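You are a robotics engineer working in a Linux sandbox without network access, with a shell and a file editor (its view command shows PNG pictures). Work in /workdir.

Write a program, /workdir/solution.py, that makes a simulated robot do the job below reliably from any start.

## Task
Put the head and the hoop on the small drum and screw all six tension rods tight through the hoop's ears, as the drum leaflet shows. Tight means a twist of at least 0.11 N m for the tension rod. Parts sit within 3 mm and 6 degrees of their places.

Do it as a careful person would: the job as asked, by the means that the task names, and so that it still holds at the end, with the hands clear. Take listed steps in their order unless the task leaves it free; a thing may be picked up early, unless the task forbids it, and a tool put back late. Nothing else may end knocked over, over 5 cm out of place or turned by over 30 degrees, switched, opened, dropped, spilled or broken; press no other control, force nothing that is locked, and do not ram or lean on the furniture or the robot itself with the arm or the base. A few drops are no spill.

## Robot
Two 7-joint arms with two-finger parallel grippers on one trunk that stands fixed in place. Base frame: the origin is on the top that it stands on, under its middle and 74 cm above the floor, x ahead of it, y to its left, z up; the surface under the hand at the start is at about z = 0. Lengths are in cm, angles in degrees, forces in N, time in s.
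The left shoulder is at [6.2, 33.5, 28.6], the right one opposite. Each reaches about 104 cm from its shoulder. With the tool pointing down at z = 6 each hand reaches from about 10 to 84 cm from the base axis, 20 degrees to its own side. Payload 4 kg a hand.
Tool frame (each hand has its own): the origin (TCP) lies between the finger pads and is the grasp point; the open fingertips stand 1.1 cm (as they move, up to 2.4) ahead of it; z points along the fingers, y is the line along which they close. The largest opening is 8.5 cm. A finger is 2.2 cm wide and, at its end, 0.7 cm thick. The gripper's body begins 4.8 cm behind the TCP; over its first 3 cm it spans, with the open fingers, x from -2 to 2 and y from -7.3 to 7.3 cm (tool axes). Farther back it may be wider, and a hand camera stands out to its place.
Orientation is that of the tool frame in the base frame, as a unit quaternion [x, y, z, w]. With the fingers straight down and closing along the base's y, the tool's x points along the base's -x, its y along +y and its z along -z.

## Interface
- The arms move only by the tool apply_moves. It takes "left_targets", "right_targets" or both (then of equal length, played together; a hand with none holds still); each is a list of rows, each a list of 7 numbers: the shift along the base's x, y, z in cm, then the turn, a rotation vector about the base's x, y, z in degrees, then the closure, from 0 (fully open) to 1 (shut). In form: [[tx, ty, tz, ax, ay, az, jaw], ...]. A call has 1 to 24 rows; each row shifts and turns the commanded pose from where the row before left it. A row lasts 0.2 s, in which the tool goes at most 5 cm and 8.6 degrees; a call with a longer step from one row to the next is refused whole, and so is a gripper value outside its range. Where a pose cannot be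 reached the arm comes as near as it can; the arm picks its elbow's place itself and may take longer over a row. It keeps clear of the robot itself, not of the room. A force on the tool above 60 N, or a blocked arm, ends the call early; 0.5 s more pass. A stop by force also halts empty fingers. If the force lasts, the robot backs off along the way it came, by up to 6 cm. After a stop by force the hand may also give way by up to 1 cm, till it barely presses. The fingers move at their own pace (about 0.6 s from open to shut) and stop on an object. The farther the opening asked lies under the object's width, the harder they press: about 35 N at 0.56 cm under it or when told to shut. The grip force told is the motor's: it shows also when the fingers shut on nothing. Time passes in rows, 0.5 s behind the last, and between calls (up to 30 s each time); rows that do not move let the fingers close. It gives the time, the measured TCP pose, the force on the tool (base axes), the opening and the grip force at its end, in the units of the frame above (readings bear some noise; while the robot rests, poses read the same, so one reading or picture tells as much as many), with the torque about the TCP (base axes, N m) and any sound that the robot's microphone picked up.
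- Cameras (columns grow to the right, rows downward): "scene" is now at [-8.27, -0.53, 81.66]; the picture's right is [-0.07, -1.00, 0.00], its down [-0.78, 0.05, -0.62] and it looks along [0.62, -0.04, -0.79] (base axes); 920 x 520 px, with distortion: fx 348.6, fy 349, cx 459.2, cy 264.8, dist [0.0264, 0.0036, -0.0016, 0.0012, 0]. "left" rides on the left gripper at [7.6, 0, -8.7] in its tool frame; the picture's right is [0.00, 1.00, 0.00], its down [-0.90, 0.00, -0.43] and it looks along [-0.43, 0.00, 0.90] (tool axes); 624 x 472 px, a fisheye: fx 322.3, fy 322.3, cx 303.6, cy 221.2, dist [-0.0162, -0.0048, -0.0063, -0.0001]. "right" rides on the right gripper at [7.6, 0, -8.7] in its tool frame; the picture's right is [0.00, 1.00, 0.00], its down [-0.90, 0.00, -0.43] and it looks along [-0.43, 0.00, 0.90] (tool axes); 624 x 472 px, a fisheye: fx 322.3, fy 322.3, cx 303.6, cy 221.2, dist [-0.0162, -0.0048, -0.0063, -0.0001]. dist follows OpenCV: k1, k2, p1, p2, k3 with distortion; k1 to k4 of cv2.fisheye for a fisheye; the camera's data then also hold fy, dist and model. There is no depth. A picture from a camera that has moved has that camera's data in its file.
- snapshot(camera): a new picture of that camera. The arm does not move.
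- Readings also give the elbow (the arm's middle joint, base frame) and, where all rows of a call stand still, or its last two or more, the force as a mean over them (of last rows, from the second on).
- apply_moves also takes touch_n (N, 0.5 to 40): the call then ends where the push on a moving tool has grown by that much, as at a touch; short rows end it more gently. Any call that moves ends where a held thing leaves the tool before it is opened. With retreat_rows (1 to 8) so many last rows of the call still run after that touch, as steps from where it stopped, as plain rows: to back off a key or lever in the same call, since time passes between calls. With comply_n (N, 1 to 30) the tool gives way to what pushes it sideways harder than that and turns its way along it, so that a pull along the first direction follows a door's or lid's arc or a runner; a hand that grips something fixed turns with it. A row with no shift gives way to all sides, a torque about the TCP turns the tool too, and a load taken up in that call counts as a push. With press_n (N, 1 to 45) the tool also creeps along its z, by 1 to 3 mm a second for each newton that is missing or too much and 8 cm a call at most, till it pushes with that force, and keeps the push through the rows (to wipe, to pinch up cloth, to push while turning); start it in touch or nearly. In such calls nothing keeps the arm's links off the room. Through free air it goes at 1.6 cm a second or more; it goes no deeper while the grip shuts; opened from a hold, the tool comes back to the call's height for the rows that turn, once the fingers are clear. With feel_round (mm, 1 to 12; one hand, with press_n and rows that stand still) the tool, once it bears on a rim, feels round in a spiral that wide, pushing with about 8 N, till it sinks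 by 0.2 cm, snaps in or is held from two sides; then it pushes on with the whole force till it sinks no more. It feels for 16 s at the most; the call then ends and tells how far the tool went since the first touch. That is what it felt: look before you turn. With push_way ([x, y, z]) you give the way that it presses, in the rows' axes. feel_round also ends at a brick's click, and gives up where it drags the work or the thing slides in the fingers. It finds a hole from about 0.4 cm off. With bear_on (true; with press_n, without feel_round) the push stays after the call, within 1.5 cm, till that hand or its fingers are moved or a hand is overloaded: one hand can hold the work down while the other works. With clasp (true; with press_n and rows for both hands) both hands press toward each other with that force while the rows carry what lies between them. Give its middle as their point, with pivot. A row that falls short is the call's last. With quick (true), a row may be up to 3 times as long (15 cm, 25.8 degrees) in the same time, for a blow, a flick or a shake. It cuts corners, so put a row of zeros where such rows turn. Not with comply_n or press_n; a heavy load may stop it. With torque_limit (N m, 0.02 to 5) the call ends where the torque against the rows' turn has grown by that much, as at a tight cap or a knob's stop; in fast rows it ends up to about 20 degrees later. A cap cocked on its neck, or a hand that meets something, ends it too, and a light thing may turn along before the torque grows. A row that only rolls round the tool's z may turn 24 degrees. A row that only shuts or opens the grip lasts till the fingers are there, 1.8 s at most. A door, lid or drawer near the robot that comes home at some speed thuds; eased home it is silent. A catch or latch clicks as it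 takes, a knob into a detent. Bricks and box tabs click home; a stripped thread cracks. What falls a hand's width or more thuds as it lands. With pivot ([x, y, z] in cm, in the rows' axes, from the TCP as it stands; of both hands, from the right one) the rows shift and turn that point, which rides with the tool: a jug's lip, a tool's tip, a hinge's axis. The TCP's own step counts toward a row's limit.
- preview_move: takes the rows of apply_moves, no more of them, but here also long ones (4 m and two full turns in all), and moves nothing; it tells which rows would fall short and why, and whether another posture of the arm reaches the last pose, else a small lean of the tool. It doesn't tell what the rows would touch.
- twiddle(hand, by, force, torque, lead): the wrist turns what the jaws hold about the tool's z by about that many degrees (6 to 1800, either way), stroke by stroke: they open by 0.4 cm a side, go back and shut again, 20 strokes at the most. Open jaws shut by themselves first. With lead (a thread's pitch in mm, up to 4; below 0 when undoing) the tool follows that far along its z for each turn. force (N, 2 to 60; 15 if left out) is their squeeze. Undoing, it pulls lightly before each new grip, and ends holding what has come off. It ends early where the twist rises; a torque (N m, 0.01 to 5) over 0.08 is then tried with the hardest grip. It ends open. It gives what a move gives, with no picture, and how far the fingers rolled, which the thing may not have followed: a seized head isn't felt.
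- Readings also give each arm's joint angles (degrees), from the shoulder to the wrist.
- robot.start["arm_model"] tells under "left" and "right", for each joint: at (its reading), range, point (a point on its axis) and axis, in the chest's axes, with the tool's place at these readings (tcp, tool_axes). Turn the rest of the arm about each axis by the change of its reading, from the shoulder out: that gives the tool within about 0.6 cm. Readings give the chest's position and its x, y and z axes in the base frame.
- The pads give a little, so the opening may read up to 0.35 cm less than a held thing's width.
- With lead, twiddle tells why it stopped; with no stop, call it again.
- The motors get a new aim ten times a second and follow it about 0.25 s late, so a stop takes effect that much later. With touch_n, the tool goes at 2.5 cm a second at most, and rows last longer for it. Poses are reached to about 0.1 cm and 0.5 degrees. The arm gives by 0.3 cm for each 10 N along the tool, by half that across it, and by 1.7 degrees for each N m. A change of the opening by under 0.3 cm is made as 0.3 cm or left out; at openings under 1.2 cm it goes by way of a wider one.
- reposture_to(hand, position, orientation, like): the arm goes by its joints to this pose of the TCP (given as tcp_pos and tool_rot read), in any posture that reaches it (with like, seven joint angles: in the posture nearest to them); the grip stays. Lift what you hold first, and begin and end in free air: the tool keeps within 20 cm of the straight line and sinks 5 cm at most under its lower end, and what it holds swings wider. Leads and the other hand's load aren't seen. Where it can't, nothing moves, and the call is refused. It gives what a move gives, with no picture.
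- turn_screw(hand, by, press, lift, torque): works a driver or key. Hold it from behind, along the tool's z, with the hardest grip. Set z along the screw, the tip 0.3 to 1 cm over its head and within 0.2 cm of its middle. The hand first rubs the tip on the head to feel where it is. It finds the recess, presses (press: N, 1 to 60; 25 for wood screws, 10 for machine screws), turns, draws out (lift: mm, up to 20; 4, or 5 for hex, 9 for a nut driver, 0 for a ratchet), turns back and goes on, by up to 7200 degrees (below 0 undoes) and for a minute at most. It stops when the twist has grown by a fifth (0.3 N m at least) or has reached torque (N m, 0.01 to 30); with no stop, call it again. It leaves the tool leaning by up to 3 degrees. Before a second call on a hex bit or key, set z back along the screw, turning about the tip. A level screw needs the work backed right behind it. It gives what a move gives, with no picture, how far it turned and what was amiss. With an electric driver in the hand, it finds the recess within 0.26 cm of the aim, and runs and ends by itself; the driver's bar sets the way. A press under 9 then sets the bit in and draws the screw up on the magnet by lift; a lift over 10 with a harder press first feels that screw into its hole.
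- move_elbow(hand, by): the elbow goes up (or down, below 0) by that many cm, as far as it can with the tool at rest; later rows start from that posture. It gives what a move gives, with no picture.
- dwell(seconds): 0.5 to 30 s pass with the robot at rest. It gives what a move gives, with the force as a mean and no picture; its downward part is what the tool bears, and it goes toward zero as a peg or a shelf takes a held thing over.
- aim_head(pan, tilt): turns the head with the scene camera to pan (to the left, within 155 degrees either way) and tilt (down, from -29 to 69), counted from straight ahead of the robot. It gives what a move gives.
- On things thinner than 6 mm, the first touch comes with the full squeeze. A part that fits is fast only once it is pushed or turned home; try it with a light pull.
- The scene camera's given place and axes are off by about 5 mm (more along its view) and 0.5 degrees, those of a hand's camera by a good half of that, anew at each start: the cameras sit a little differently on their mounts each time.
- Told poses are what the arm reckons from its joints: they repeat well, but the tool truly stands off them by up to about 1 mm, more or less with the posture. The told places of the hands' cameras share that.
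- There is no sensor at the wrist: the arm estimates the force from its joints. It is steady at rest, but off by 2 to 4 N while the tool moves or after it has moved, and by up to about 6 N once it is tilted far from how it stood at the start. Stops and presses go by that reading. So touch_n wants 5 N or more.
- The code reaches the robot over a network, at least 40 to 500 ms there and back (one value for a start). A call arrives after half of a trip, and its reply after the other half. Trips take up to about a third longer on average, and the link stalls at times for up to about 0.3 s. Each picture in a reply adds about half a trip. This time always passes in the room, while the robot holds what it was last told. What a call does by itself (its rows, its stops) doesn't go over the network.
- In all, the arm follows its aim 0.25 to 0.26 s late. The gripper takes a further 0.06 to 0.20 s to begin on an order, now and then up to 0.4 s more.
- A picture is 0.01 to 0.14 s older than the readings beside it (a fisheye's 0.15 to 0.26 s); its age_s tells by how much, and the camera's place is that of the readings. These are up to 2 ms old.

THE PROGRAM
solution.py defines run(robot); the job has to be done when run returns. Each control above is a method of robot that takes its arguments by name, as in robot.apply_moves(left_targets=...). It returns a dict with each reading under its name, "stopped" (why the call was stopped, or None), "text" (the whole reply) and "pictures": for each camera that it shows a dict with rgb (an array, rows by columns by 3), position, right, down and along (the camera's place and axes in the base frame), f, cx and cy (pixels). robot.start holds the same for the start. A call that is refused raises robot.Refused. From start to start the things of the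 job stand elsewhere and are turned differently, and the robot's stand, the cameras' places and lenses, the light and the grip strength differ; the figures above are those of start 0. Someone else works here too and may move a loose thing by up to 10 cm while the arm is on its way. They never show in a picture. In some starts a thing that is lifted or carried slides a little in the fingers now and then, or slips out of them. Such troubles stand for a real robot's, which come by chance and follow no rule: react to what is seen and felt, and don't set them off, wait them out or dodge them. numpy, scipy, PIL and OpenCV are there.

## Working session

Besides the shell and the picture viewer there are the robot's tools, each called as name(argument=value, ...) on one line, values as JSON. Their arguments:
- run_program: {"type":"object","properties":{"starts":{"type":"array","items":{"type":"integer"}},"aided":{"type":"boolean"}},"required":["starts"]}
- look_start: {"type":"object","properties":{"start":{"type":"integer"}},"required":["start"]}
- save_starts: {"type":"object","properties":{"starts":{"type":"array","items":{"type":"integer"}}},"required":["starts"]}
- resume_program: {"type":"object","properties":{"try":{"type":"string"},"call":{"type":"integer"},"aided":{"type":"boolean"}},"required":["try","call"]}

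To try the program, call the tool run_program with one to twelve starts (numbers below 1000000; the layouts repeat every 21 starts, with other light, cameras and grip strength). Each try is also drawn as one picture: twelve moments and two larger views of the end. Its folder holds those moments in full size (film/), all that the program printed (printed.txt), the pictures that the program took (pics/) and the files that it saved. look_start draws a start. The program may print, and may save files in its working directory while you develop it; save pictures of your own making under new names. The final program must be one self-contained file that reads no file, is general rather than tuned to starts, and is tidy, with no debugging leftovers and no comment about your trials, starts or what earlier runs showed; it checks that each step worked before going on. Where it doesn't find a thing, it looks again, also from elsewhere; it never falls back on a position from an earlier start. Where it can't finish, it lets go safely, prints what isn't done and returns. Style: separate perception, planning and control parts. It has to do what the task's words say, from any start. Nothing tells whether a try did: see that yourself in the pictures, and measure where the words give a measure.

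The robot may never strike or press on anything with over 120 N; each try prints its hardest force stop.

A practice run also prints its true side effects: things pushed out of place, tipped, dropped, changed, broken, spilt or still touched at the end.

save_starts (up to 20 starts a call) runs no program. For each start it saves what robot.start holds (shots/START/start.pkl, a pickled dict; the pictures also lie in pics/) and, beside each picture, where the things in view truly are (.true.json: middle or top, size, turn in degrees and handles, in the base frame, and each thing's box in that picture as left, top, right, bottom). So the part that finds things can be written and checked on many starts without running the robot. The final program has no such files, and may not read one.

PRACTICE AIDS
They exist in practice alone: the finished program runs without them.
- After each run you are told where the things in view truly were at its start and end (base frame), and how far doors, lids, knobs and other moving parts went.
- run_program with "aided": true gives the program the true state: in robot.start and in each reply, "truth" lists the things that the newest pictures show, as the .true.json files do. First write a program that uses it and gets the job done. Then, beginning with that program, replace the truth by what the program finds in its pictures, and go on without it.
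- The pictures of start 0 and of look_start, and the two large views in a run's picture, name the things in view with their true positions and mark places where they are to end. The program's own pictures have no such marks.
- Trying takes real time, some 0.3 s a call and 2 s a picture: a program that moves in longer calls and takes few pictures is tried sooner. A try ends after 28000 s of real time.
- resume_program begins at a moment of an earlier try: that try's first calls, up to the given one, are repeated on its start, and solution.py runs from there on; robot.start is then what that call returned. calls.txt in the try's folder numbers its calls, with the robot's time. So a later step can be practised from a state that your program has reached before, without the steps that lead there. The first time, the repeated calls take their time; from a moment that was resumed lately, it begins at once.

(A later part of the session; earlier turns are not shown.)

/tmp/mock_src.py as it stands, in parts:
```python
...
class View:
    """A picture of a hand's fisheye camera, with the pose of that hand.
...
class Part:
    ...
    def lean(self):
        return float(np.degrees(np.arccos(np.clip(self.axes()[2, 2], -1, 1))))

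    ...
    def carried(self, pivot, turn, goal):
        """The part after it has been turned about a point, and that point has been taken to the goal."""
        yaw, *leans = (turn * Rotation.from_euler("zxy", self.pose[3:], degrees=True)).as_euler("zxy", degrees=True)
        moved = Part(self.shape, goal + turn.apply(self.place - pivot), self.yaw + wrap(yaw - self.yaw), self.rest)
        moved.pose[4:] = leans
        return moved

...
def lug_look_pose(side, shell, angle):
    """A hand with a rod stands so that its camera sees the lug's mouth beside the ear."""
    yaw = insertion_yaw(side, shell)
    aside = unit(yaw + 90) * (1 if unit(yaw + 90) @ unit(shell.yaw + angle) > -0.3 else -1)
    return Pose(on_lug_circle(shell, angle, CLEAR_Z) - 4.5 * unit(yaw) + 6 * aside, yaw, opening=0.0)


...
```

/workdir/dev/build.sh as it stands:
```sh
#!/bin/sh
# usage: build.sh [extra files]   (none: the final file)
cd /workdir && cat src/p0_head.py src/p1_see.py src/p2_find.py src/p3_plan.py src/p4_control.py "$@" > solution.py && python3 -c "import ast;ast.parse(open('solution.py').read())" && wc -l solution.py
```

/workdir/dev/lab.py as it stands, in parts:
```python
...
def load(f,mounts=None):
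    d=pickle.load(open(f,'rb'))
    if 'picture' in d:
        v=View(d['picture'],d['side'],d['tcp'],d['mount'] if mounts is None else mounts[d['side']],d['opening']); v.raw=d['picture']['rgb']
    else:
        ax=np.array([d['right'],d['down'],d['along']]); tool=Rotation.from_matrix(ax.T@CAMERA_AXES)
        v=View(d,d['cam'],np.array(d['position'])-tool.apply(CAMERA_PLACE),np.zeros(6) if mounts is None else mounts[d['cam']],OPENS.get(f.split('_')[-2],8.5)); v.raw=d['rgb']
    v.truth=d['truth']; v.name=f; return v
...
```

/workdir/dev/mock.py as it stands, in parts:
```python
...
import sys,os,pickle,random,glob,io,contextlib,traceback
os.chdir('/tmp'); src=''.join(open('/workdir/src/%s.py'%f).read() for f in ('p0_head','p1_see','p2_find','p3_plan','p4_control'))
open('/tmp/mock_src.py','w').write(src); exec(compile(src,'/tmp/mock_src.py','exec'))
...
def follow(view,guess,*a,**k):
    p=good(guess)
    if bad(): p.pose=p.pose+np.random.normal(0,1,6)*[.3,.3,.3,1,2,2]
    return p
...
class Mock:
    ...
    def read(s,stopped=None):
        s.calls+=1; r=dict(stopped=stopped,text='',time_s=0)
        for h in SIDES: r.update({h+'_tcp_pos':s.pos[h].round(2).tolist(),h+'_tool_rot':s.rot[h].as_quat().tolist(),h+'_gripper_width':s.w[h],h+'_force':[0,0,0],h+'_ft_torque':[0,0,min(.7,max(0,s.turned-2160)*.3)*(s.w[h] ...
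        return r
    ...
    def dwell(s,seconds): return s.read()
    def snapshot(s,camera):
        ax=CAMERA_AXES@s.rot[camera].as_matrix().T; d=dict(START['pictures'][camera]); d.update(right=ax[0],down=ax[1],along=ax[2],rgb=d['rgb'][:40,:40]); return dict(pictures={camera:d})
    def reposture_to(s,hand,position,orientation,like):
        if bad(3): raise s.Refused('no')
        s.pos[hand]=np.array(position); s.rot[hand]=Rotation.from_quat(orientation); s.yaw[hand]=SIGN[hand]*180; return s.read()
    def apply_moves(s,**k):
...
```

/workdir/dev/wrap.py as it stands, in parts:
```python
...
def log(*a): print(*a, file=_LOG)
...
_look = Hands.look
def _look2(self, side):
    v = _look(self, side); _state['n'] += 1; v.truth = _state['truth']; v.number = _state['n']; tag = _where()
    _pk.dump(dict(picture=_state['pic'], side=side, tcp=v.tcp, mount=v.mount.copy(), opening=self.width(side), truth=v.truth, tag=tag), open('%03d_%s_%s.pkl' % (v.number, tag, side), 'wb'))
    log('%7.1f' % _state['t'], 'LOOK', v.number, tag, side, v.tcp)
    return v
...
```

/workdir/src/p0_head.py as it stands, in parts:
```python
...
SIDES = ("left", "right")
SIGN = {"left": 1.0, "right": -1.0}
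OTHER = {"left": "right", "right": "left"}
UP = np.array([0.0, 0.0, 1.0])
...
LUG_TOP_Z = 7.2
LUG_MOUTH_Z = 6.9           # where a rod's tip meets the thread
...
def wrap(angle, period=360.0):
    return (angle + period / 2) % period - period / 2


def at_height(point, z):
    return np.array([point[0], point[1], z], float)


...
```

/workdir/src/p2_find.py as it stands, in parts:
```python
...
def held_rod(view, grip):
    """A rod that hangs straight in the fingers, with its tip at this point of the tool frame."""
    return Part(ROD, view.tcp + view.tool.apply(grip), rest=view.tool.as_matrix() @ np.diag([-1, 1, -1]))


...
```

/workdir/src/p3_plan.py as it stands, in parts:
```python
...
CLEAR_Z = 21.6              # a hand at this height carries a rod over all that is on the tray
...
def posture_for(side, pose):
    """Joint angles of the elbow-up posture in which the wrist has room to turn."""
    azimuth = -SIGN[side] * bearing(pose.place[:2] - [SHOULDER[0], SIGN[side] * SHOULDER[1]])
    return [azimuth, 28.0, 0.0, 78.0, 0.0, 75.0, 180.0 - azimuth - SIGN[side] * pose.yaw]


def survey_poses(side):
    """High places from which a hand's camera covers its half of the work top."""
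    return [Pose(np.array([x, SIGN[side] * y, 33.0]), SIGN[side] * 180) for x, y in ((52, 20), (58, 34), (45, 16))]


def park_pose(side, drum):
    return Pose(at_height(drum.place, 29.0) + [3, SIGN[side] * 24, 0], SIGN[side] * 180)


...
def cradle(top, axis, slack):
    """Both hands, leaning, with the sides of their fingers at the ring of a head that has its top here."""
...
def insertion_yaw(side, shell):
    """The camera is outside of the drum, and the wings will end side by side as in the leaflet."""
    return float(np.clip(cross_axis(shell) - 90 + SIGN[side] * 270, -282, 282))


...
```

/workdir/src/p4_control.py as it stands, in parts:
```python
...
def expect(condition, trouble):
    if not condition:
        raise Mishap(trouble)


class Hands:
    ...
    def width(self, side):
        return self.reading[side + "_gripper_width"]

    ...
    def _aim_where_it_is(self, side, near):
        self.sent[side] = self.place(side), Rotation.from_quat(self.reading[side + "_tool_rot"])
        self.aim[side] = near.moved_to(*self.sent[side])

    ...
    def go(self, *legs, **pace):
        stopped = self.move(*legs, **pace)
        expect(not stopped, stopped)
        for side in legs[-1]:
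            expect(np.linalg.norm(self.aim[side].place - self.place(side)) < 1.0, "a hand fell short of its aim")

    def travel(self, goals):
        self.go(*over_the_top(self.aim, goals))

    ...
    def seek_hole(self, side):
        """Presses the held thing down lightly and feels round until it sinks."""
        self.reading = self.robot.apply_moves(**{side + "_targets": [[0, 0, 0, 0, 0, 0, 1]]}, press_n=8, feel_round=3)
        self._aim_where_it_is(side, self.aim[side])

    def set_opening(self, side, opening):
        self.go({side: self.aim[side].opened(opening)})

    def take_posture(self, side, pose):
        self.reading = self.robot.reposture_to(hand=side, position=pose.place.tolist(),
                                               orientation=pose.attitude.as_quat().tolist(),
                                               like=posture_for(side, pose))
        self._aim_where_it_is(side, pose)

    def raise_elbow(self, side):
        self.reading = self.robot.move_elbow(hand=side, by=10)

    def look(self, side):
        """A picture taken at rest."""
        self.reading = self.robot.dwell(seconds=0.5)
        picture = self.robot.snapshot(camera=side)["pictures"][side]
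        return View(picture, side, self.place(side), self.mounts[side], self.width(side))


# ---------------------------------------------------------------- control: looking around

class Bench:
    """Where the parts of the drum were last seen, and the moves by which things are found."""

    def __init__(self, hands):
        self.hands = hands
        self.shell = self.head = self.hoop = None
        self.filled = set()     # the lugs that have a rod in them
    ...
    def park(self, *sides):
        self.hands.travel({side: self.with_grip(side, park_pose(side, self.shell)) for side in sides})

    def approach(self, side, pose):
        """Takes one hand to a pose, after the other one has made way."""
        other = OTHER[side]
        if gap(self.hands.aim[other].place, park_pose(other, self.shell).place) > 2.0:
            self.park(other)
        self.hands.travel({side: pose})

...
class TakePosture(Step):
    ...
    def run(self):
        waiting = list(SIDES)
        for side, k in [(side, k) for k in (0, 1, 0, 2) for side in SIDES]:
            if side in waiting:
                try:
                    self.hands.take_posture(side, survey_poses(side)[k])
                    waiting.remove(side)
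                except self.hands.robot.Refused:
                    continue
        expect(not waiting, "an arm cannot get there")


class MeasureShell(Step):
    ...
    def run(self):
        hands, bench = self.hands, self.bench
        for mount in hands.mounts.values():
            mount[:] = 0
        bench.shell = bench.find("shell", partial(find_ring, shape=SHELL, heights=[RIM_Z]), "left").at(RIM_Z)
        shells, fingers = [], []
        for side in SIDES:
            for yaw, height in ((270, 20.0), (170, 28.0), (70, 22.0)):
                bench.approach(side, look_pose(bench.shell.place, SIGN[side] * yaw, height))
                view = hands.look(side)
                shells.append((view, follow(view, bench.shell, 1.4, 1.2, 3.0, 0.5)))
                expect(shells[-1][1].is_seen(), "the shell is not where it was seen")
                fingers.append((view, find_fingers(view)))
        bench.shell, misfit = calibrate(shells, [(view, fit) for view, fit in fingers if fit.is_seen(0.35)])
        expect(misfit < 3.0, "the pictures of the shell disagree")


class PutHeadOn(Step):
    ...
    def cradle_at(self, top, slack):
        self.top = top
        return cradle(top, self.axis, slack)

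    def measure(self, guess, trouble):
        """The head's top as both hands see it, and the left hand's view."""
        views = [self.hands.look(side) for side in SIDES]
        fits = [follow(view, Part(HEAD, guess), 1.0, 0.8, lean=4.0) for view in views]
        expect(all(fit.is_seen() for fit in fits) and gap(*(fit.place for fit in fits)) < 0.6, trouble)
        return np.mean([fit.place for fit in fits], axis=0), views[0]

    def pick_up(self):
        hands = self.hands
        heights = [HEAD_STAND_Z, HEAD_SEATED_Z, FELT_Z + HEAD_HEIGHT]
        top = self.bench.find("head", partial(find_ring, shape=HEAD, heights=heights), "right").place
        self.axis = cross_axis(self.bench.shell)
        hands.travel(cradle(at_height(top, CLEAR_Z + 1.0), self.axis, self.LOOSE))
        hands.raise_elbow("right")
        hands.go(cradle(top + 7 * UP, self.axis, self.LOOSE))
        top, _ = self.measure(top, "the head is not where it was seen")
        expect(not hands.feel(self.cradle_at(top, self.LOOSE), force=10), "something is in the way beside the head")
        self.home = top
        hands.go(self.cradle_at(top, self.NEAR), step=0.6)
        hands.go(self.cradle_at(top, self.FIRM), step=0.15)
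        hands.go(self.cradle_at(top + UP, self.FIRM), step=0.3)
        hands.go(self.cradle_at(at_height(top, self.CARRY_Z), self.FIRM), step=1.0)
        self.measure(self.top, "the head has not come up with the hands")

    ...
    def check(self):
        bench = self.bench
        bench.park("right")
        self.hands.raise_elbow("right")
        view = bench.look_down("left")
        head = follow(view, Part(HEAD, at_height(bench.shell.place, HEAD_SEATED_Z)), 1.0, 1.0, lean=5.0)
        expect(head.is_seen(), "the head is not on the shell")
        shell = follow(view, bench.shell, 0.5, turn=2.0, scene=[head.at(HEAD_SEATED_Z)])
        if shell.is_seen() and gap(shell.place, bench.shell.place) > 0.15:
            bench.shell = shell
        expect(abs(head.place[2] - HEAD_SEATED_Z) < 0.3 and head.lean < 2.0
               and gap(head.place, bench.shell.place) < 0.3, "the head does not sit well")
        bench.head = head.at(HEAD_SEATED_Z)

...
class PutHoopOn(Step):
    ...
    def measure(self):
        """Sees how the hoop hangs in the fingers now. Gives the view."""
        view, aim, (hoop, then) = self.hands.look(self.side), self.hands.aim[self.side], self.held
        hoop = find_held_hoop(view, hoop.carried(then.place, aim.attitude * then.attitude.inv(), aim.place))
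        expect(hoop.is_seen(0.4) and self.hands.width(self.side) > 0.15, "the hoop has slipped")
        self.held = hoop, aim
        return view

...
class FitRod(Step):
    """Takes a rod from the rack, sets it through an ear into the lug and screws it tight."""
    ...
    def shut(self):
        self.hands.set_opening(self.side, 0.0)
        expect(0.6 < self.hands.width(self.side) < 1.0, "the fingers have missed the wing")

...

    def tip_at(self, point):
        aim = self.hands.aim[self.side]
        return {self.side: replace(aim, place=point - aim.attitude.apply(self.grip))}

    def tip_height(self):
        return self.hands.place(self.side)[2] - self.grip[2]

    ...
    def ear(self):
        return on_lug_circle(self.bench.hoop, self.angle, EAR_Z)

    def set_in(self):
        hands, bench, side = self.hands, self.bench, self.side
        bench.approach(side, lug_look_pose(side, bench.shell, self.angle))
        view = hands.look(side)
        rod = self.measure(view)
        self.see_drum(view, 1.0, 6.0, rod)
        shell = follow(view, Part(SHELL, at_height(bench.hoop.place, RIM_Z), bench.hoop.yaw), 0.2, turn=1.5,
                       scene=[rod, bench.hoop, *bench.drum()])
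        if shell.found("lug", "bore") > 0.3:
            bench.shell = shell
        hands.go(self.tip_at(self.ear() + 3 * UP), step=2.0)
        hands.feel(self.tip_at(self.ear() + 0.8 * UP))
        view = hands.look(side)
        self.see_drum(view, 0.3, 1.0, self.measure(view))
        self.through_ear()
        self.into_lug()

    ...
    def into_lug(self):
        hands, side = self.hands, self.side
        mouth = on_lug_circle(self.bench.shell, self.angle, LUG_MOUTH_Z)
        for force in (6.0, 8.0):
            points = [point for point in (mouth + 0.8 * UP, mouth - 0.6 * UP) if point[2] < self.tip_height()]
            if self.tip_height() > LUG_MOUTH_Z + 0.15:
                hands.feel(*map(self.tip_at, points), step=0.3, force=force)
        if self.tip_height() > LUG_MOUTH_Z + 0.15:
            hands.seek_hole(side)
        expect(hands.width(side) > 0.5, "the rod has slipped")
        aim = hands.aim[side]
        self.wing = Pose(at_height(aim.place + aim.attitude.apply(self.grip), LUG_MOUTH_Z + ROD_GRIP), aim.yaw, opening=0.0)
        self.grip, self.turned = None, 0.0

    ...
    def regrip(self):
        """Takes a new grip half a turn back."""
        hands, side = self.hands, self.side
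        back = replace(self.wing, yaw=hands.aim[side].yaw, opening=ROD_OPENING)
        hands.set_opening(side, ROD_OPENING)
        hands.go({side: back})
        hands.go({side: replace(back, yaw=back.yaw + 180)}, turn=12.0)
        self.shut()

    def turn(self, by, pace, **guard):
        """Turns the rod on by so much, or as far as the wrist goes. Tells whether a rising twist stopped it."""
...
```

```bash
cd /workdir && cat > dev/ed.py <<'EOF'
def sub(p, pairs):
    s=open(p).read()
    for a,b in pairs:
        assert s.count(a)==1,(s.count(a),a)
        s=s.replace(a,b)
    open(p,'w').write(s)
def between(p,a,b):
    s=open(p).read(); i=s.index(a); return s[i:s.index(b,i)]
P0,P1,P2,P3,P4=['/workdir/src/%s.py'%f for f in ('p0_head','p1_see','p2_find','p3_plan','p4_control')]
EOF
python3 - <<'EOF'
exec(open('/workdir/dev/ed.py').read())
sub(P3,[('''    """Joint angles of the elbow-up posture in which the wrist has room to turn."""''','''    """Joint angles of the elbow-up posture in which the wrist has room to turn and takes up all of a lean."""'''),
 ('[azimuth, 28.0, 0.0, 78.0, 0.0, 75.0, 180.0 - azimuth - SIGN[side] * pose.yaw]','[azimuth, 28.0, 0.0, 78.0, -2 * pose.lean, 75.0, 180.0 - azimuth - SIGN[side] * pose.yaw]'),
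 ('-282, 282','-288, 288')])
sub(P4,[
 (between(P4,'    def take_posture(self, side, pose):','\n\n# ---'),'''    def take_posture(self, side, pose):
        """Goes to a pose by the joints, to end with the elbow up. Tells whether the arm could."""
        try:
            self.reading = self.robot.reposture_to(hand=side, position=pose.place.tolist(), like=posture_for(side, pose),
                                                   orientation=pose.attitude.as_quat().tolist())
        except self.robot.Refused:
            return False
        self._aim_where_it_is(side, pose)
        return True

    def trim(self, side):
        """A hand in free air shows where the arm is truly aiming; the next rows make up for half of the miss."""
        place, attitude = self.sent[side]
        miss = (Rotation.from_quat(self.reading[side + "_tool_rot"]) * attitude.inv()).as_rotvec()
        self.sent[side] = (place + self.place(side)) / 2, Rotation.from_rotvec(miss / 2) * attitude

    def look(self, side, loaded=False):
        """A picture taken at rest."""
        self.reading = self.robot.dwell(seconds=0.5)
        if not loaded:
            self.trim(side)
        picture = self.robot.snapshot(camera=side)["pictures"][side]
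        return View(picture, side, self.place(side), self.mounts[side], self.width(side))
'''),
 (between(P4,'            if side in waiting:\n                try','        expect(not waiting'),'''            if side in waiting and self.hands.take_posture(side, survey_poses(side)[k]):
                waiting.remove(side)
'''),
 ('views = [self.hands.look(side) for side in SIDES]','views = [self.hands.look(side, loaded=True) for side in SIDES]'),
 (between(P4,'        hands.travel(cradle(at_height(top, CLEAR_Z + 1.0)','        top, _ = self.measure(top, "the head is not'),'''        above = cradle(at_height(top, CLEAR_Z + 4.0), self.axis, self.LOOSE)
        self.bench.park(*SIDES)
        hands.take_posture("right", above["right"])     # keeps the outer elbow in, away from what stands in the room
        hands.travel(cradle(top + 7 * UP, self.axis, self.LOOSE))
'''),
 ('        self.hands.raise_elbow("right")\n','        self.hands.take_posture("right", park_pose("right", bench.shell))\n'),
 ('''    def tip_at(self, point):
        aim = self.hands.aim[self.side]
''','''    def tip_at(self, point, **attitude):
        aim = replace(self.hands.aim[self.side], **attitude)
'''),
 ('hands.go(self.tip_at(self.ear() + 3 * UP), step=2.0)','hands.go(self.tip_at(self.ear() + 3 * UP, yaw=insertion_yaw(side, bench.shell)), step=2.0)'),
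 ('''            view = hands.look(side)
            rod = follow(view, held_rod(''','''            view = hands.look(side, loaded=True)
            rod = follow(view, held_rod('''),
 ('''        if self.tip_height() > LUG_MOUTH_Z + 0.15:
            hands.seek_hole(side)
        expect(hands.width(side) > 0.5, "the rod has slipped")
''','''        expect(hands.width(side) > 0.5, "the rod has slipped")
        expect(self.tip_height() < LUG_TOP_Z + 0.3, "the rod sticks in the ear")
'''),
 ('''        hands.go({side: replace(back, yaw=back.yaw + 180)}, turn=12.0)
        self.shut()
''','''        hands.go({side: replace(back, yaw=back.yaw + 180)}, turn=12.0)
        hands.trim(side)
        self.shut()
'''),
])
sub('/workdir/dev/wrap.py',[('def _look2(self, side):\n    v = _look(self, side)','def _look2(self, side, **k):\n    v = _look(self, side, **k)')])
EOF
python3 dev/mock.py 40 3 | tail -4; grep -n "def travel" -A2 src/p4_control.py; grep -n "def over_the_top" -A8 src/p3_plan.py
```

```text
11 Rod 1 is tight: it has borne 0.70 N m.
11 Rod 3 is tight: it has borne 0.70 N m.
11 Rod 4 is tight: it has borne 0.70 N m.
75:    def travel(self, goals):
76-        self.go(*over_the_top(self.aim, goals))
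77-
71:def over_the_top(aims, goals):
72-    """Legs that go straight up, across above all that is on the tray, and straight down."""
73-    up = {side: aims[side].at(CLEAR_Z) for side in goals if aims[side].place[2] < CLEAR_Z - 1.5}
74-    across = {side: goal.at(max(goal.place[2], CLEAR_Z)) for side, goal in goals.items()}
75-    down = {side: goal for side, goal in goals.items() if goal.place[2] < CLEAR_Z}
76-    return [leg for leg in (up, across, down) if leg]
77-
78-
79-def posture_for(side, pose):Traceback (most recent call last):
  File "/workdir/dev/mock.py", line 62, in <module>
    with contextlib.redirect_stdout(out): run(m)
                                          ~~~^^^
  File "/tmp/mock_src.py", line 1445, in run
    undone = assemble(bench)
  File "/tmp/mock_src.py", line 1440, in assemble
    return [step.name for step in (*steps, Inspect(bench)) if not attempt(step)]
                                                                  ~~~~~~~^^^^^^
  File "/tmp/mock_src.py", line 1424, in attempt
    if succeeds(step, step.run):
       ~~~~~~~~^^^^^^^^^^^^^^^^
  File "/tmp/mock_src.py", line 1414, in succeeds
    action()
    ~~~~~~^^
  File "/tmp/mock_src.py", line 1193, in run
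    self.pick_up()
    ~~~~~~~~~~~~^^
  File "/tmp/mock_src.py", line 1224, in pick_up
    self.pinch(rod_pinch(side, rod))
    ~~~~~~~~~~^^^^^^^^^^^^^^^^^^^^^^
  File "/tmp/mock_src.py", line 1208, in pinch
    hands.go({side: pose.shifted(3 * UP)}, step=2.0)
    ~~~~~~~~^^^^^^^^^^^^^^^^^^^^^^^^^^^^^^^^^^^^^^^^
  File "/tmp/mock_src.py", line 811, in go
    stopped = self.move(*legs, **pace)
  File "/tmp/mock_src.py", line 796, in move
    self.reading = self.robot.apply_moves(**{side + "_targets": plans[side][0] for side in plans}, **options)
                   ~~~~~~~~~~~~~~~~~~~~~~^^^^^^^^^^^^^^^^^^^^^^^^^^^^^^^^^^^^^^^^^^^^^^^^^^^^^^^^^^^^^^^^^^^^
  File "/workdir/dev/mock.py", line 44, in apply_moves
    assert -25<SIGN[h]*s.yaw[h]<310,(h,s.yaw[h]); assert s.pos[h][2]>1.5,s.pos[h]
           ^^^^^^^^^^^^^^^^^^^^^^^^
AssertionError: ('right', np.float64(-314.99))
```

```bash
cd /workdir && sed -i "s/s.yaw\[hand\]=SIGN\[hand\]\*180; return/s.yaw[hand]=SIGN[hand]*180+wrap((s.rot[hand]*DOWN.inv()).as_euler('ZYX',degrees=True)[0]-180); return/" dev/mock.py && python3 dev/mock.py 40 3 | tail -3
python3 - <<'EOF'
import pickle,glob
K={}
for f in glob.glob('/workdir/shots/*/start.pkl'):
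    s=pickle.load(open(f,'rb')); K[int(f.split('/')[-2])]=s['right_tcp_pos']
open('/workdir/dev/x_key.py','w').write('''
_KEYS = %r
_run2 = run
def run(robot):
    n = [k for k, v in _KEYS.items() if np.linalg.norm(np.subtract(v, robot.start['right_tcp_pos'])) < 0.05]
    if n and n[0] in EXPERIMENTS:
        log('EXPERIMENT', n[0], EXPERIMENTS[n[0]].__name__); EXPERIMENTS[n[0]]()
    _run2(robot)
def after(cls, name, action):
    """Calls action(self, count, *args) after each call of the method."""
    f, c = getattr(cls, name), [0]
    def g(self, *a, **k):
        r = f(self, *a, **k); c[0] += 1; action(self, c[0], *a); return r
    setattr(cls, name, g)
def before(cls, name, action):
    f, c = getattr(cls, name), [0]
    def g(self, *a, **k):
        c[0] += 1; action(self, c[0], *a); return f(self, *a, **k)
    setattr(cls, name, g)
def drop(step, what=''):
    log('SAY DROP', what, step.hands.place(step.side)); step.hands.set_opening(step.side, 2.0); step.hands.set_opening(step.side, 0.0)
''' % K)
EOF
cat > dev/x_1.py <<'EOF'
def cross_side():
    global rod_order
    f = rod_order
    rod_order = lambda shell: [(OTHER[s], a) for s, a in f(shell)]
def lug_miss():
    def off(self, n):
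        if n == 1:
            self.bench.shell = self.bench.shell.carried(np.zeros(3), Rotation.identity(), np.array([0.45, 0, 0]))
    before(FitRod, 'into_lug', off)
    def off2(self, n):
        if n == 3: self.grip = self.grip + [0.35, 0, 0]
    before(FitRod, 'through_ear', off2)
def drop_rods():
    after(FitRod, 'pick_up', lambda s, n: n in (1, 2) and drop(s, 'over rack'))
    def mid(s, n):
        if n in (3, 4): s.bench.approach(s.side, lug_look_pose(s.side, s.bench.shell, s.angle)); drop(s, 'at lug look')
    before(FitRod, 'set_in', mid)
    before(FitRod, 'through_ear', lambda s, n: drop(s, 'over ear'))
def drop_hoop():
    after(PutHoopOn, 'pick_up', lambda s, n: n == 1 and drop(s, 'hoop lifted'))
    def second(s, n):
        if n == 3: drop(s, 'hoop over drum')
    before(PutHoopOn, 'measure', second)
    FitRod.run = lambda s: None
def drop_head():
    def let(s, n):
        if n == 1:
            log('SAY DROP head'); s.hands.go(s.cradle_at(s.top, 0.6), step=1.0); s.hands.go(s.cradle_at(s.top, s.FIRM), step=1.0)
    after(PutHeadOn, 'pick_up', let)
    FitRod.run = lambda s: None
EXPERIMENTS = {2: cross_side, 7: lug_miss, 0: drop_rods, 1: drop_rods, 3: drop_hoop, 5: drop_head}
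EOF
dev/build.sh dev/wrap.py dev/x_key.py dev/x_1.py
```

```text
28 Trouble while screwing in rod 5: the fingers have missed the wing
27 Rod 1 is tight: it has borne 0.70 N m.
27 Rod 4 is tight: it has borne 0.70 N m.
1580 solution.py
```

run_program(starts=[2,7,0,1,3,5], aided=true)

```text
start 2: the program ran to its end; ended at 691 s after 326 calls; force stops 0; side effects: none; picture: runs/020_start2/film.png
truly, at the start (base frame, cm): drum head middle [47.0, -17.0, 4.5], turned 90.0 degrees; drum hoop middle [47.0, 34.0, 2.1], turned 90.0 degrees; tension rod middle [63.8, -6.5, 4.7], turned -180.0 degrees; tension rod middle [63.8, -13.0, 4.7], turned -180.0 degrees; tension rod middle [63.8, -19.5, 4.7], turned -180.0 degrees; tension rod middle [63.8, 23.5, 4.7], turned -180.0 degrees; tension rod middle [63.8, 30.0, 4.7], turned -180.0 degrees; tension rod middle [63.8, 36.5, 4.7], turned -180.0 degrees; small drum shell middle [50.0, 8.5, 5.3], turned 90.0 degrees; small drum tray middle [52.0, 8.5, 2.5], turned 90.0 degrees; drum leaflet middle [20.3, 1.8, 13.3], turned 87.0 degrees
truly, at the end (base frame, cm): drum head middle [49.9, 8.4, 9.0], turned 87.0 degrees; drum hoop middle [49.9, 8.3, 10.1], turned 87.0 degrees; tension rod middle [50.4, 17.7, 9.6], turned 87.0 degrees; tension rod middle [57.6, -15.3, 1.6], turned 93.0 degrees; tension rod middle [63.8, -19.5, 4.7], turned -180.0 degrees; tension rod middle [49.4, -0.9, 9.6], turned -93.0 degrees; tension rod middle [63.8, 30.0, 4.7], turned -180.0 degrees; tension rod middle [63.8, 36.5, 4.7], turned -180.0 degrees; small drum shell middle [49.9, 8.4, 5.3], turned 87.0 degrees; small drum tray middle [52.0, 8.5, 2.5], turned 90.0 degrees; reel deck zero button middle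 [59.2, -57.5, 15.4], slid to -0.0 (shut 0.0, open 0.2); drum leaflet middle [20.3, 1.8, 13.3], turned 87.0 degrees; reel deck stop button middle [63.4, -57.5, 15.4], slid to -0.0 (shut 0.0, open 0.2); reel deck play button middle [67.6, -57.5, 15.4], slid to -0.0 (shut 0.0, open 0.2)
truly, parts that move: reel deck zero button slides from 0 (shut) to 2 (open) mm: -0 at the start, -0 to -0 on the way, -0 at the end; reel deck stop button slides from 0 (shut) to 2 (open) mm: -0 at the start, -0 to -0 on the way, -0 at the end; reel deck play button slides from 0 (shut) to 2 (open) mm: -0 at the start, -0 to -0 on the way, -0 at the end; reel deck wind button slides from 0 (shut) to 2 (open) mm: -0 at the start, -0 to -0 on the way, -0 at the end; reel deck rewind button slides from 0 (shut) to 2 (open) mm: -0 at the start, -0 to -0 on the way, -0 at the end
rouble while screwing in rod 4: a hand fell short of its aim
Trouble while screwing in rod 4: a hand fell short of its aim
Trouble while screwing in rod 5: a hand fell short of its aim
Trouble while screwing in rod 5: a hand fell short of its aim
Trouble while screwing in rod 5: a hand fell short of its aim
Trouble while screwing in rod 5: a hand fell short of its aim
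Trouble while screwing in rod 5: a hand fell short of its aim
Trouble while screwing in rod 5: a hand fell short of its aim
Trouble while screwing in rod 5: a hand fell short of its aim
Trouble while screwing in rod 5: a hand fell short of its aim
Trouble while screwing in rod 5: a hand fell short of its aim
Trouble while screwing in rod 5: a hand fell short of its aim
Trouble while screwing in rod 5: a hand fell short of its aim
Trouble while screwing in rod 5: a hand fell short of its aim
Trouble while screwing in rod 5: a hand fell short of its aim
Trouble while screwing in rod 5: a hand fell short of its aim
Trouble while screwing in rod 5: a hand fell short of its aim
Trouble while screwing in rod 5: a hand fell short of its aim
Trouble while screwing in rod 5: a hand fell short of its aim
Trouble while screwing in rod 5: a hand fell short of its aim
Trouble while screwing in rod 5: a hand fell short of its aim
Trouble while screwing in rod 5: a hand fell short of its aim
Trouble while screwing in rod 6: a hand fell short of its aim
Trouble while screwing in rod 6: a hand fell short of its aim
Trouble while screwing in rod 6: a hand fell short of its aim
Trouble while screwing in rod 6: a hand fell short of its aim
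Trouble while screwing in rod 6: a hand fell short of its aim
Trouble while checking the finished drum: a hand fell short of its aim
Trouble while checking the finished drum: a hand fell short of its aim
Trouble while checking the finished drum: a hand fell short of its aim
Trouble while checking the finished drum: a hand fell short of its aim
Trouble while checking the finished drum: a hand fell short of its aim
Trouble while taking the hands clear: a hand fell short of its aim
Trouble while taking the hands clear: a hand fell short of its aim
Trouble while taking the hands clear: a hand fell short of its aim
Trouble while taking the hands clear: a hand fell short of its aim
Trouble while taking the hands clear: a hand fell short of its aim
Not done: screwing in rod 3; screwing in rod 4; screwing in rod 5; screwing in rod 6; checking the finished drum; taking the hands clear

start 7: the program ran to its end; ended at 11125 s after 8975 calls; force stops 0; side effects: none; picture: runs/020_start7/film.png
truly, at the start (base frame, cm): drum head middle [42.0, -32.0, 4.5], turned 90.0 degrees; drum hoop middle [42.0, 19.0, 2.1], turned 90.0 degrees; tension rod middle [58.8, -21.5, 4.7], turned -180.0 degrees; tension rod middle [58.8, -28.0, 4.7], turned -180.0 degrees; tension rod middle [58.8, -34.5, 4.7], turned -180.0 degrees; tension rod middle [58.8, 8.5, 4.7], turned -180.0 degrees; tension rod middle [58.8, 15.0, 4.7], turned -180.0 degrees; tension rod middle [58.8, 21.5, 4.7], turned -180.0 degrees; small drum shell middle [45.0, -6.5, 5.3], turned 90.0 degrees; small drum tray middle [47.0, -6.5, 2.5], turned 90.0 degrees; reel deck zero button middle [54.2, -72.5, 15.4], slid to -0.0 (shut 0.0, open 0.2); reel deck stop button middle [58.4, -72.5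, 15.4], slid to -0.0 (shut 0.0, open 0.2); reel deck play button middle [62.6, -72.5, 15.4], slid to -0.0 (shut 0.0, open 0.2); reel deck wind button middle [66.8, -72.5, 15.4], slid to -0.0 (shut 0.0, open 0.2); reel deck rewind button middle [71.0, -72.5, 15.4], slid to -0.0 (shut 0.0, open 0.2); drum leaflet middle [16.4, -1.6, 13.3], turned 92.0 degrees
truly, at the end (base frame, cm): drum head middle [47.1, -5.4, 9.0], turned 85.0 degrees; drum hoop middle [47.3, -5.3, 10.1], turned 81.0 degrees; tension rod middle [45.4, -14.4, 9.8], turned 42.0 degrees; tension rod middle [38.5, -8.2, 9.8], turned -18.0 degrees; tension rod middle [54.5, -11.0, 9.6], turned 82.0 degrees; tension rod middle [48.2, 4.2, 9.9], turned 60.0 degrees; tension rod middle [56.2, -2.4, 9.8], turned -169.0 degrees; tension rod middle [40.2, 0.5, 9.7], turned 101.0 degrees; small drum shell middle [47.1, -5.4, 5.3], turned 83.0 degrees; small drum tray middle [47.1, -6.2, 2.5], turned 90.0 degrees; drum leaflet middle [16.4, -1.6, 13.3], turned 92.0 degrees
truly, parts that move: reel deck zero button slides from 0 (shut) to 2 (open) mm: -0 at the start, -0 to -0 on the way, -0 at the end; reel deck stop button slides from 0 (shut) to 2 (open) mm: -0 at the start, -0 to -0 on the way, -0 at the end; reel deck play button slides from 0 (shut) to 2 (open) mm: -0 at the start, -0 to -0 on the way, -0 at the end; reel deck wind button slides from 0 (shut) to 2 (open) mm: -0 at the start, -0 to -0 on the way, -0 at the end; reel deck rewind button slides from 0 (shut) to 2 (open) mm: -0 at the start, -0 to -0 on the way, -0 at the end
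Trouble while screwing in rod 1: the fingers have missed the wing
Trouble while screwing in rod 1: the rod does not go through the ear
Trouble while screwing in rod 1: the rod has slipped
Trouble while screwing in rod 1: the rod does not go through the ear
Trouble while screwing in rod 1: the rod has slipped
Trouble while screwing in rod 2: the rod does not come tight
Trouble while screwing in rod 2: the rod does not come tight
Trouble while screwing in rod 2: the rod does not come tight
Trouble while screwing in rod 2: the rod does not come tight
Trouble while screwing in rod 2: the rod does not come tight
Trouble while screwing in rod 3: the rod does not come tight
Trouble while screwing in rod 3: the rod does not come tight
Trouble while screwing in rod 3: the rod does not come tight
Trouble while screwing in rod 3: the rod does not come tight
Trouble while screwing in rod 3: the rod does not come tight
Trouble while screwing in rod 4: the rod does not come tight
Trouble while screwing in rod 4: the rod does not come tight
Trouble while screwing in rod 4: the rod does not come tight
Trouble while screwing in rod 4: the rod does not come tight
Trouble while screwing in rod 4: the rod does not come tight
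Trouble while screwing in rod 5: the fingers have missed the wing
Trouble while screwing in rod 5: the drum is not where it was seen
Trouble while screwing in rod 5: the rod has slipped
Trouble while screwing in rod 5: the rod has slipped
Trouble while screwing in rod 5: the rod has slipped
Rod 6 is tight: it has borne 0.33 N m.
Trouble while checking the finished drum: not every rod is to be seen in its lug
Trouble while checking the finished drum: not every rod is to be seen in its lug
Trouble while checking the finished drum: not every rod is to be seen in its lug
Trouble while checking the finished drum: not every rod is to be seen in its lug
Trouble while checking the finished drum: not every rod is to be seen in its lug
Not done: screwing in rod 1; screwing in rod 2; screwing in rod 3; screwing in rod 4; screwing in rod 5; checking the finished drum

start 0: the program ran to its end; ended at 1312 s after 799 calls; force stops 0; side effects: none; picture: runs/020_start0/film.png
truly, at the start (base frame, cm): drum head middle [47.0, -27.0, 4.5], turned 90.0 degrees; drum hoop middle [47.0, 24.0, 2.1], turned 90.0 degrees; tension rod middle [63.8, -16.5, 4.7], turned -180.0 degrees; tension rod middle [63.8, -23.0, 4.7], turned -180.0 degrees; tension rod middle [63.8, -29.5, 4.7], turned -180.0 degrees; tension rod middle [63.8, 13.5, 4.7], turned -180.0 degrees; tension rod middle [63.8, 20.0, 4.7], turned -180.0 degrees; tension rod middle [63.8, 26.5, 4.7], turned -180.0 degrees; drum leaflet middle [19.0, -2.2, 13.3], turned 84.0 degrees; small drum shell middle [50.0, -1.5, 5.3], turned 90.0 degrees; small drum tray middle [52.0, -1.5, 2.5], turned 90.0 degrees; reel deck zero button middle [59.2, -67.5, 15.4], slid to -0.0 (shut 0.0, open 0.2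)
truly, at the end (base frame, cm): drum head middle [52.7, -1.1, 9.0], turned 52.0 degrees; drum hoop middle [52.7, -1.2, 10.1], turned 53.0 degrees; tension rod middle [47.1, -8.6, 9.6], turned 54.0 degrees; tension rod middle [49.0, 7.4, 9.6], turned 113.0 degrees; tension rod middle [43.4, -0.1, 9.6], turned 113.0 degrees; tension rod middle [60.3, 11.2, 1.6], turned -123.0 degrees; tension rod middle [59.0, 10.4, 1.8], turned -125.0 degrees; tension rod middle [61.9, -2.3, 9.6], turned -127.0 degrees; small drum shell middle [52.7, -1.2, 5.3], turned 53.0 degrees; small drum tray middle [52.0, -1.5, 2.5], turned 90.0 degrees; reel deck zero button middle [59.2, -67.5, 15.4], slid to -0.0 (shut 0.0, open 0.2)
truly, parts that move: reel deck zero button slides from 0 (shut) to 2 (open) mm: -0 at the start, -0 to -0 on the way, -0 at the end; reel deck stop button slides from 0 (shut) to 2 (open) mm: -0 at the start, -0 to -0 on the way, -0 at the end; reel deck play button slides from 0 (shut) to 2 (open) mm: -0 at the start, -0 to -0 on the way, -0 at the end; reel deck wind button slides from 0 (shut) to 2 (open) mm: -0 at the start, -0 to -0 on the way, -0 at the end; reel deck rewind button slides from 0 (shut) to 2 (open) mm: -0 at the start, -0 to -0 on the way, -0 at the end
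Trouble while screwing in rod 1: the rod has slipped
Trouble while screwing in rod 1: the rod has slipped
Trouble while screwing in rod 1: the rod has slipped
Trouble while screwing in rod 1: the rod is not where it was seen
Trouble while screwing in rod 1: the rod has slipped
Trouble while screwing in rod 2: the rod has slipped
Rod 2 is tight: it has borne 0.48 N m.
Trouble while screwing in rod 3: the fingers have missed the wing
Trouble while screwing in rod 3: the fingers have missed the wing
Trouble while screwing in rod 3: the rod has slipped
Trouble while screwing in rod 3: a hand fell short of its aim
Rod 3 is tight: it has borne 0.51 N m.
Trouble while screwing in rod 4: the rod has slipped
Rod 4 is tight: it has borne 0.50 N m.
Trouble while screwing in rod 5: the rod has slipped
Rod 5 is tight: it has borne 0.38 N m.
Trouble while screwing in rod 6: no rod is to be seen
Trouble while screwing in rod 6: no rod is to be seen
Trouble while screwing in rod 6: no rod is to be seen
Trouble while screwing in rod 6: no rod is to be seen
Trouble while screwing in rod 6: no rod is to be seen
Not done: screwing in rod 1; screwing in rod 6

start 1: the program ran to its end; ended at 1069 s after 653 calls; force stops 0; side effects: none; picture: runs/020_start1/film.png
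truly, at the start (base frame, cm): drum head middle [47.0, -37.0, 4.5], turned 90.0 degrees; drum hoop middle [47.0, 14.0, 2.1], turned 90.0 degrees; tension rod middle [63.8, -26.5, 4.7], turned -180.0 degrees; tension rod middle [63.8, -33.0, 4.7], turned -180.0 degrees; tension rod middle [63.8, -39.5, 4.7], turned -180.0 degrees; tension rod middle [63.8, 3.5, 4.7], turned -180.0 degrees; tension rod middle [63.8, 10.0, 4.7], turned -180.0 degrees; tension rod middle [63.8, 16.5, 4.7], turned -180.0 degrees; small drum shell middle [50.0, -11.5, 5.3], turned 90.0 degrees; small drum tray middle [52.0, -11.5, 2.5], turned 90.0 degrees; drum leaflet middle [20.4, -3.1, 13.3], turned 84.0 degrees
truly, at the end (base frame, cm): drum head middle [50.1, -11.6, 9.0], turned 92.0 degrees; drum hoop middle [50.3, -11.6, 10.1], turned 93.0 degrees; tension rod middle [51.3, -20.9, 9.9], turned 81.0 degrees; tension rod middle [53.1, -34.1, 2.0], turned 100.0 degrees; tension rod middle [63.8, -39.5, 4.7], turned -180.0 degrees; tension rod middle [58.5, 4.2, 1.6], turned -42.0 degrees; tension rod middle [58.2, 2.9, 2.3], turned 166.0 degrees; tension rod middle [49.9, -2.2, 10.2], turned -79.0 degrees; small drum shell middle [50.0, -11.5, 5.3], turned 91.0 degrees; small drum tray middle [52.0, -11.5, 2.5], turned 90.0 degrees; drum leaflet middle [20.4, -3.1, 13.3], turned 84.0 degrees; reel deck zero button middle [59.2, -77.5, 15.4], slid to -0.0 (shut 0.0, open 0.2)
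truly, parts that move: reel deck zero button slides from 0 (shut) to 2 (open) mm: -0 at the start, -0 to -0 on the way, -0 at the end; reel deck stop button slides from 0 (shut) to 2 (open) mm: -0 at the start, -0 to -0 on the way, -0 at the end
Trouble while screwing in rod 1: the rod has slipped
Trouble while screwing in rod 1: the rod has slipped
Trouble while screwing in rod 1: the rod has slipped
Trouble while screwing in rod 1: the rod has slipped
Trouble while screwing in rod 1: the rod has slipped
Trouble while screwing in rod 2: the rod has slipped
Trouble while screwing in rod 2: the rod does not go through the ear
Trouble while screwing in rod 2: the rod has slipped
Trouble while screwing in rod 2: the fingers have missed the wing
Trouble while screwing in rod 2: the fingers have missed the wing
Trouble while screwing in rod 3: the fingers have missed the wing
Trouble while screwing in rod 3: the fingers have missed the wing
Trouble while screwing in rod 3: the fingers have missed the wing
Trouble while screwing in rod 3: the fingers have missed the wing
Trouble while screwing in rod 3: the fingers have missed the wing
Trouble while screwing in rod 4: the fingers have missed the wing
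Trouble while screwing in rod 4: the fingers have missed the wing
Trouble while screwing in rod 4: the fingers have missed the wing
Trouble while screwing in rod 4: the fingers have missed the wing
Trouble while screwing in rod 4: the rod is not where it was seen
Trouble while screwing in rod 5: the fingers have missed the wing
Trouble while screwing in rod 5: the fingers have missed the wing
Trouble while screwing in rod 5: the fingers have missed the wing
Trouble while screwing in rod 5: the fingers have missed the wing
Trouble while screwing in rod 5: the fingers have missed the wing
Trouble while screwing in rod 6: the fingers have missed the wing
Trouble while screwing in rod 6: the fingers have missed the wing
Trouble while screwing in rod 6: the fingers have missed the wing
Trouble while screwing in rod 6: the fingers have missed the wing
Trouble while screwing in rod 6: the fingers have missed the wing
Not done: screwing in rod 1; screwing in rod 2; screwing in rod 3; screwing in rod 4; screwing in rod 5; screwing in rod 6

start 3: the program ran to its end; ended at 242 s after 145 calls; force stops 0; side effects: none; picture: runs/020_start3/film.png
truly, at the start (base frame, cm): drum head middle [47.0, -17.0, 4.5], turned 90.0 degrees; drum hoop middle [47.0, 34.0, 2.1], turned 90.0 degrees; tension rod middle [63.8, -6.5, 4.7], turned -180.0 degrees; tension rod middle [63.8, -13.0, 4.7], turned -180.0 degrees; tension rod middle [63.8, -19.5, 4.7], turned -180.0 degrees; tension rod middle [63.8, 23.5, 4.7], turned -180.0 degrees; tension rod middle [63.8, 30.0, 4.7], turned -180.0 degrees; tension rod middle [63.8, 36.5, 4.7], turned -180.0 degrees; small drum shell middle [50.0, 8.5, 5.3], turned 90.0 degrees; small drum tray middle [52.0, 8.5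, 2.5], turned 90.0 degrees; drum leaflet middle [19.3, -0.2, 13.3], turned 82.0 degrees
truly, at the end (base frame, cm): drum head middle [50.0, 8.6, 9.0], turned 90.0 degrees; drum hoop middle [49.8, 8.6, 10.1], turned 90.0 degrees; tension rod middle [63.8, -6.5, 4.7], turned 180.0 degrees; tension rod middle [63.8, -13.0, 4.7], turned 180.0 degrees; tension rod middle [63.8, -19.5, 4.7], turned 180.0 degrees; tension rod middle [63.8, 23.5, 4.7], turned 180.0 degrees; tension rod middle [63.8, 30.0, 4.7], turned 180.0 degrees; tension rod middle [63.8, 36.5, 4.7], turned 180.0 degrees; small drum shell middle [50.0, 8.5, 5.3], turned 90.0 degrees; small drum tray middle [52.0, 8.5, 2.5], turned 90.0 degrees; drum leaflet middle [19.3, -0.2, 13.3], turned 82.0 degrees; reel deck zero button middle [59.2, -57.5, 15.4], slid to -0.0 (shut 0.0, open 0.2)
truly, parts that move: reel deck zero button slides from 0 (shut) to 2 (open) mm: -0 at the start, -0 to -0 on the way, -0 at the end; reel deck stop button slides from 0 (shut) to 2 (open) mm: -0 at the start, -0 to -0 on the way, -0 at the end; reel deck play button slides from 0 (shut) to 2 (open) mm: -0 at the start, -0 to -0 on the way, -0 at the end; reel deck wind button slides from 0 (shut) to 2 (open) mm: -0 at the start, -0 to -0 on the way, -0 at the end; reel deck rewind button slides from 0 (shut) to 2 (open) mm: -0 at the start, -0 to -0 on the way, -0 at the end
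Trouble while putting the hoop on: the hoop has slipped
Trouble while putting the hoop on: the hoop has slipped
The drum is assembled.

start 5: the program ran to its end; ended at 263 s after 140 calls; force stops 0; side effects: none; picture: runs/020_start5/film.png
truly, at the start (base frame, cm): drum head middle [47.0, -17.0, 4.5], turned 90.0 degrees; drum hoop middle [47.0, 34.0, 2.1], turned 90.0 degrees; tension rod middle [63.8, -6.5, 4.7], turned -180.0 degrees; tension rod middle [63.8, -13.0, 4.7], turned -180.0 degrees; tension rod middle [63.8, -19.5, 4.7], turned -180.0 degrees; tension rod middle [63.8, 23.5, 4.7], turned -180.0 degrees; tension rod middle [63.8, 30.0, 4.7], turned -180.0 degrees; tension rod middle [63.8, 36.5, 4.7], turned -180.0 degrees; drum leaflet middle [19.9, 0.9, 13.3], turned 100.0 degrees; small drum shell middle [50.0, 8.5, 5.3], turned 90.0 degrees; reel deck zero button middle [59.2, -57.5, 15.4], slid to -0.0 (shut 0.0, open 0.2); reel deck stop button middle [63.4, -57.5, 15.4], slid to -0.0 (shut 0.0, open 0.2); reel deck play button middle [67.6, -57.5, 15.4], slid to -0.0 (shut 0.0, open 0.2); small drum tray middle [52.0, 8.5, 2.5], turned 90.0 degrees; reel deck wind button middle [71.8, -57.5, 15.4], slid to -0.0 (shut 0.0, open 0.2)
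truly, at the end (base frame, cm): drum head middle [49.9, 8.5, 9.0], turned 88.0 degrees; drum hoop middle [50.0, 8.5, 10.1], turned 90.0 degrees; tension rod middle [63.8, -6.5, 4.7], turned -180.0 degrees; tension rod middle [63.8, -13.0, 4.7], turned -180.0 degrees; tension rod middle [63.8, -19.5, 4.7], turned -180.0 degrees; tension rod middle [63.8, 23.5, 4.7], turned -180.0 degrees; tension rod middle [63.8, 30.0, 4.7], turned -180.0 degrees; tension rod middle [63.8, 36.5, 4.7], turned -180.0 degrees; small drum shell middle [50.0, 8.5, 5.3], turned 90.0 degrees; small drum tray middle [52.0, 8.5, 2.5], turned 90.0 degrees; drum leaflet middle [19.9, 0.9, 13.3], turned 100.0 degrees; reel deck zero button middle [59.2, -57.5, 15.4], slid to -0.0 (shut 0.0, open 0.2)
truly, parts that move: reel deck zero button slides from 0 (shut) to 2 (open) mm: -0 at the start, -0 to -0 on the way, -0 at the end; reel deck stop button slides from 0 (shut) to 2 (open) mm: -0 at the start, -0 to -0 on the way, -0 at the end; reel deck play button slides from 0 (shut) to 2 (open) mm: -0 at the start, -0 to -0 on the way, -0 at the end; reel deck wind button slides from 0 (shut) to 2 (open) mm: -0 at the start, -0 to -0 on the way, -0 at the end; reel deck rewind button slides from 0 (shut) to 2 (open) mm: -0 at the start, -0 to -0 on the way, -0 at the end
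Trouble while putting the head on: the head has left the hands
Trouble while putting the hoop on: the hoop is not where it was seen
The drum is assembled.
```

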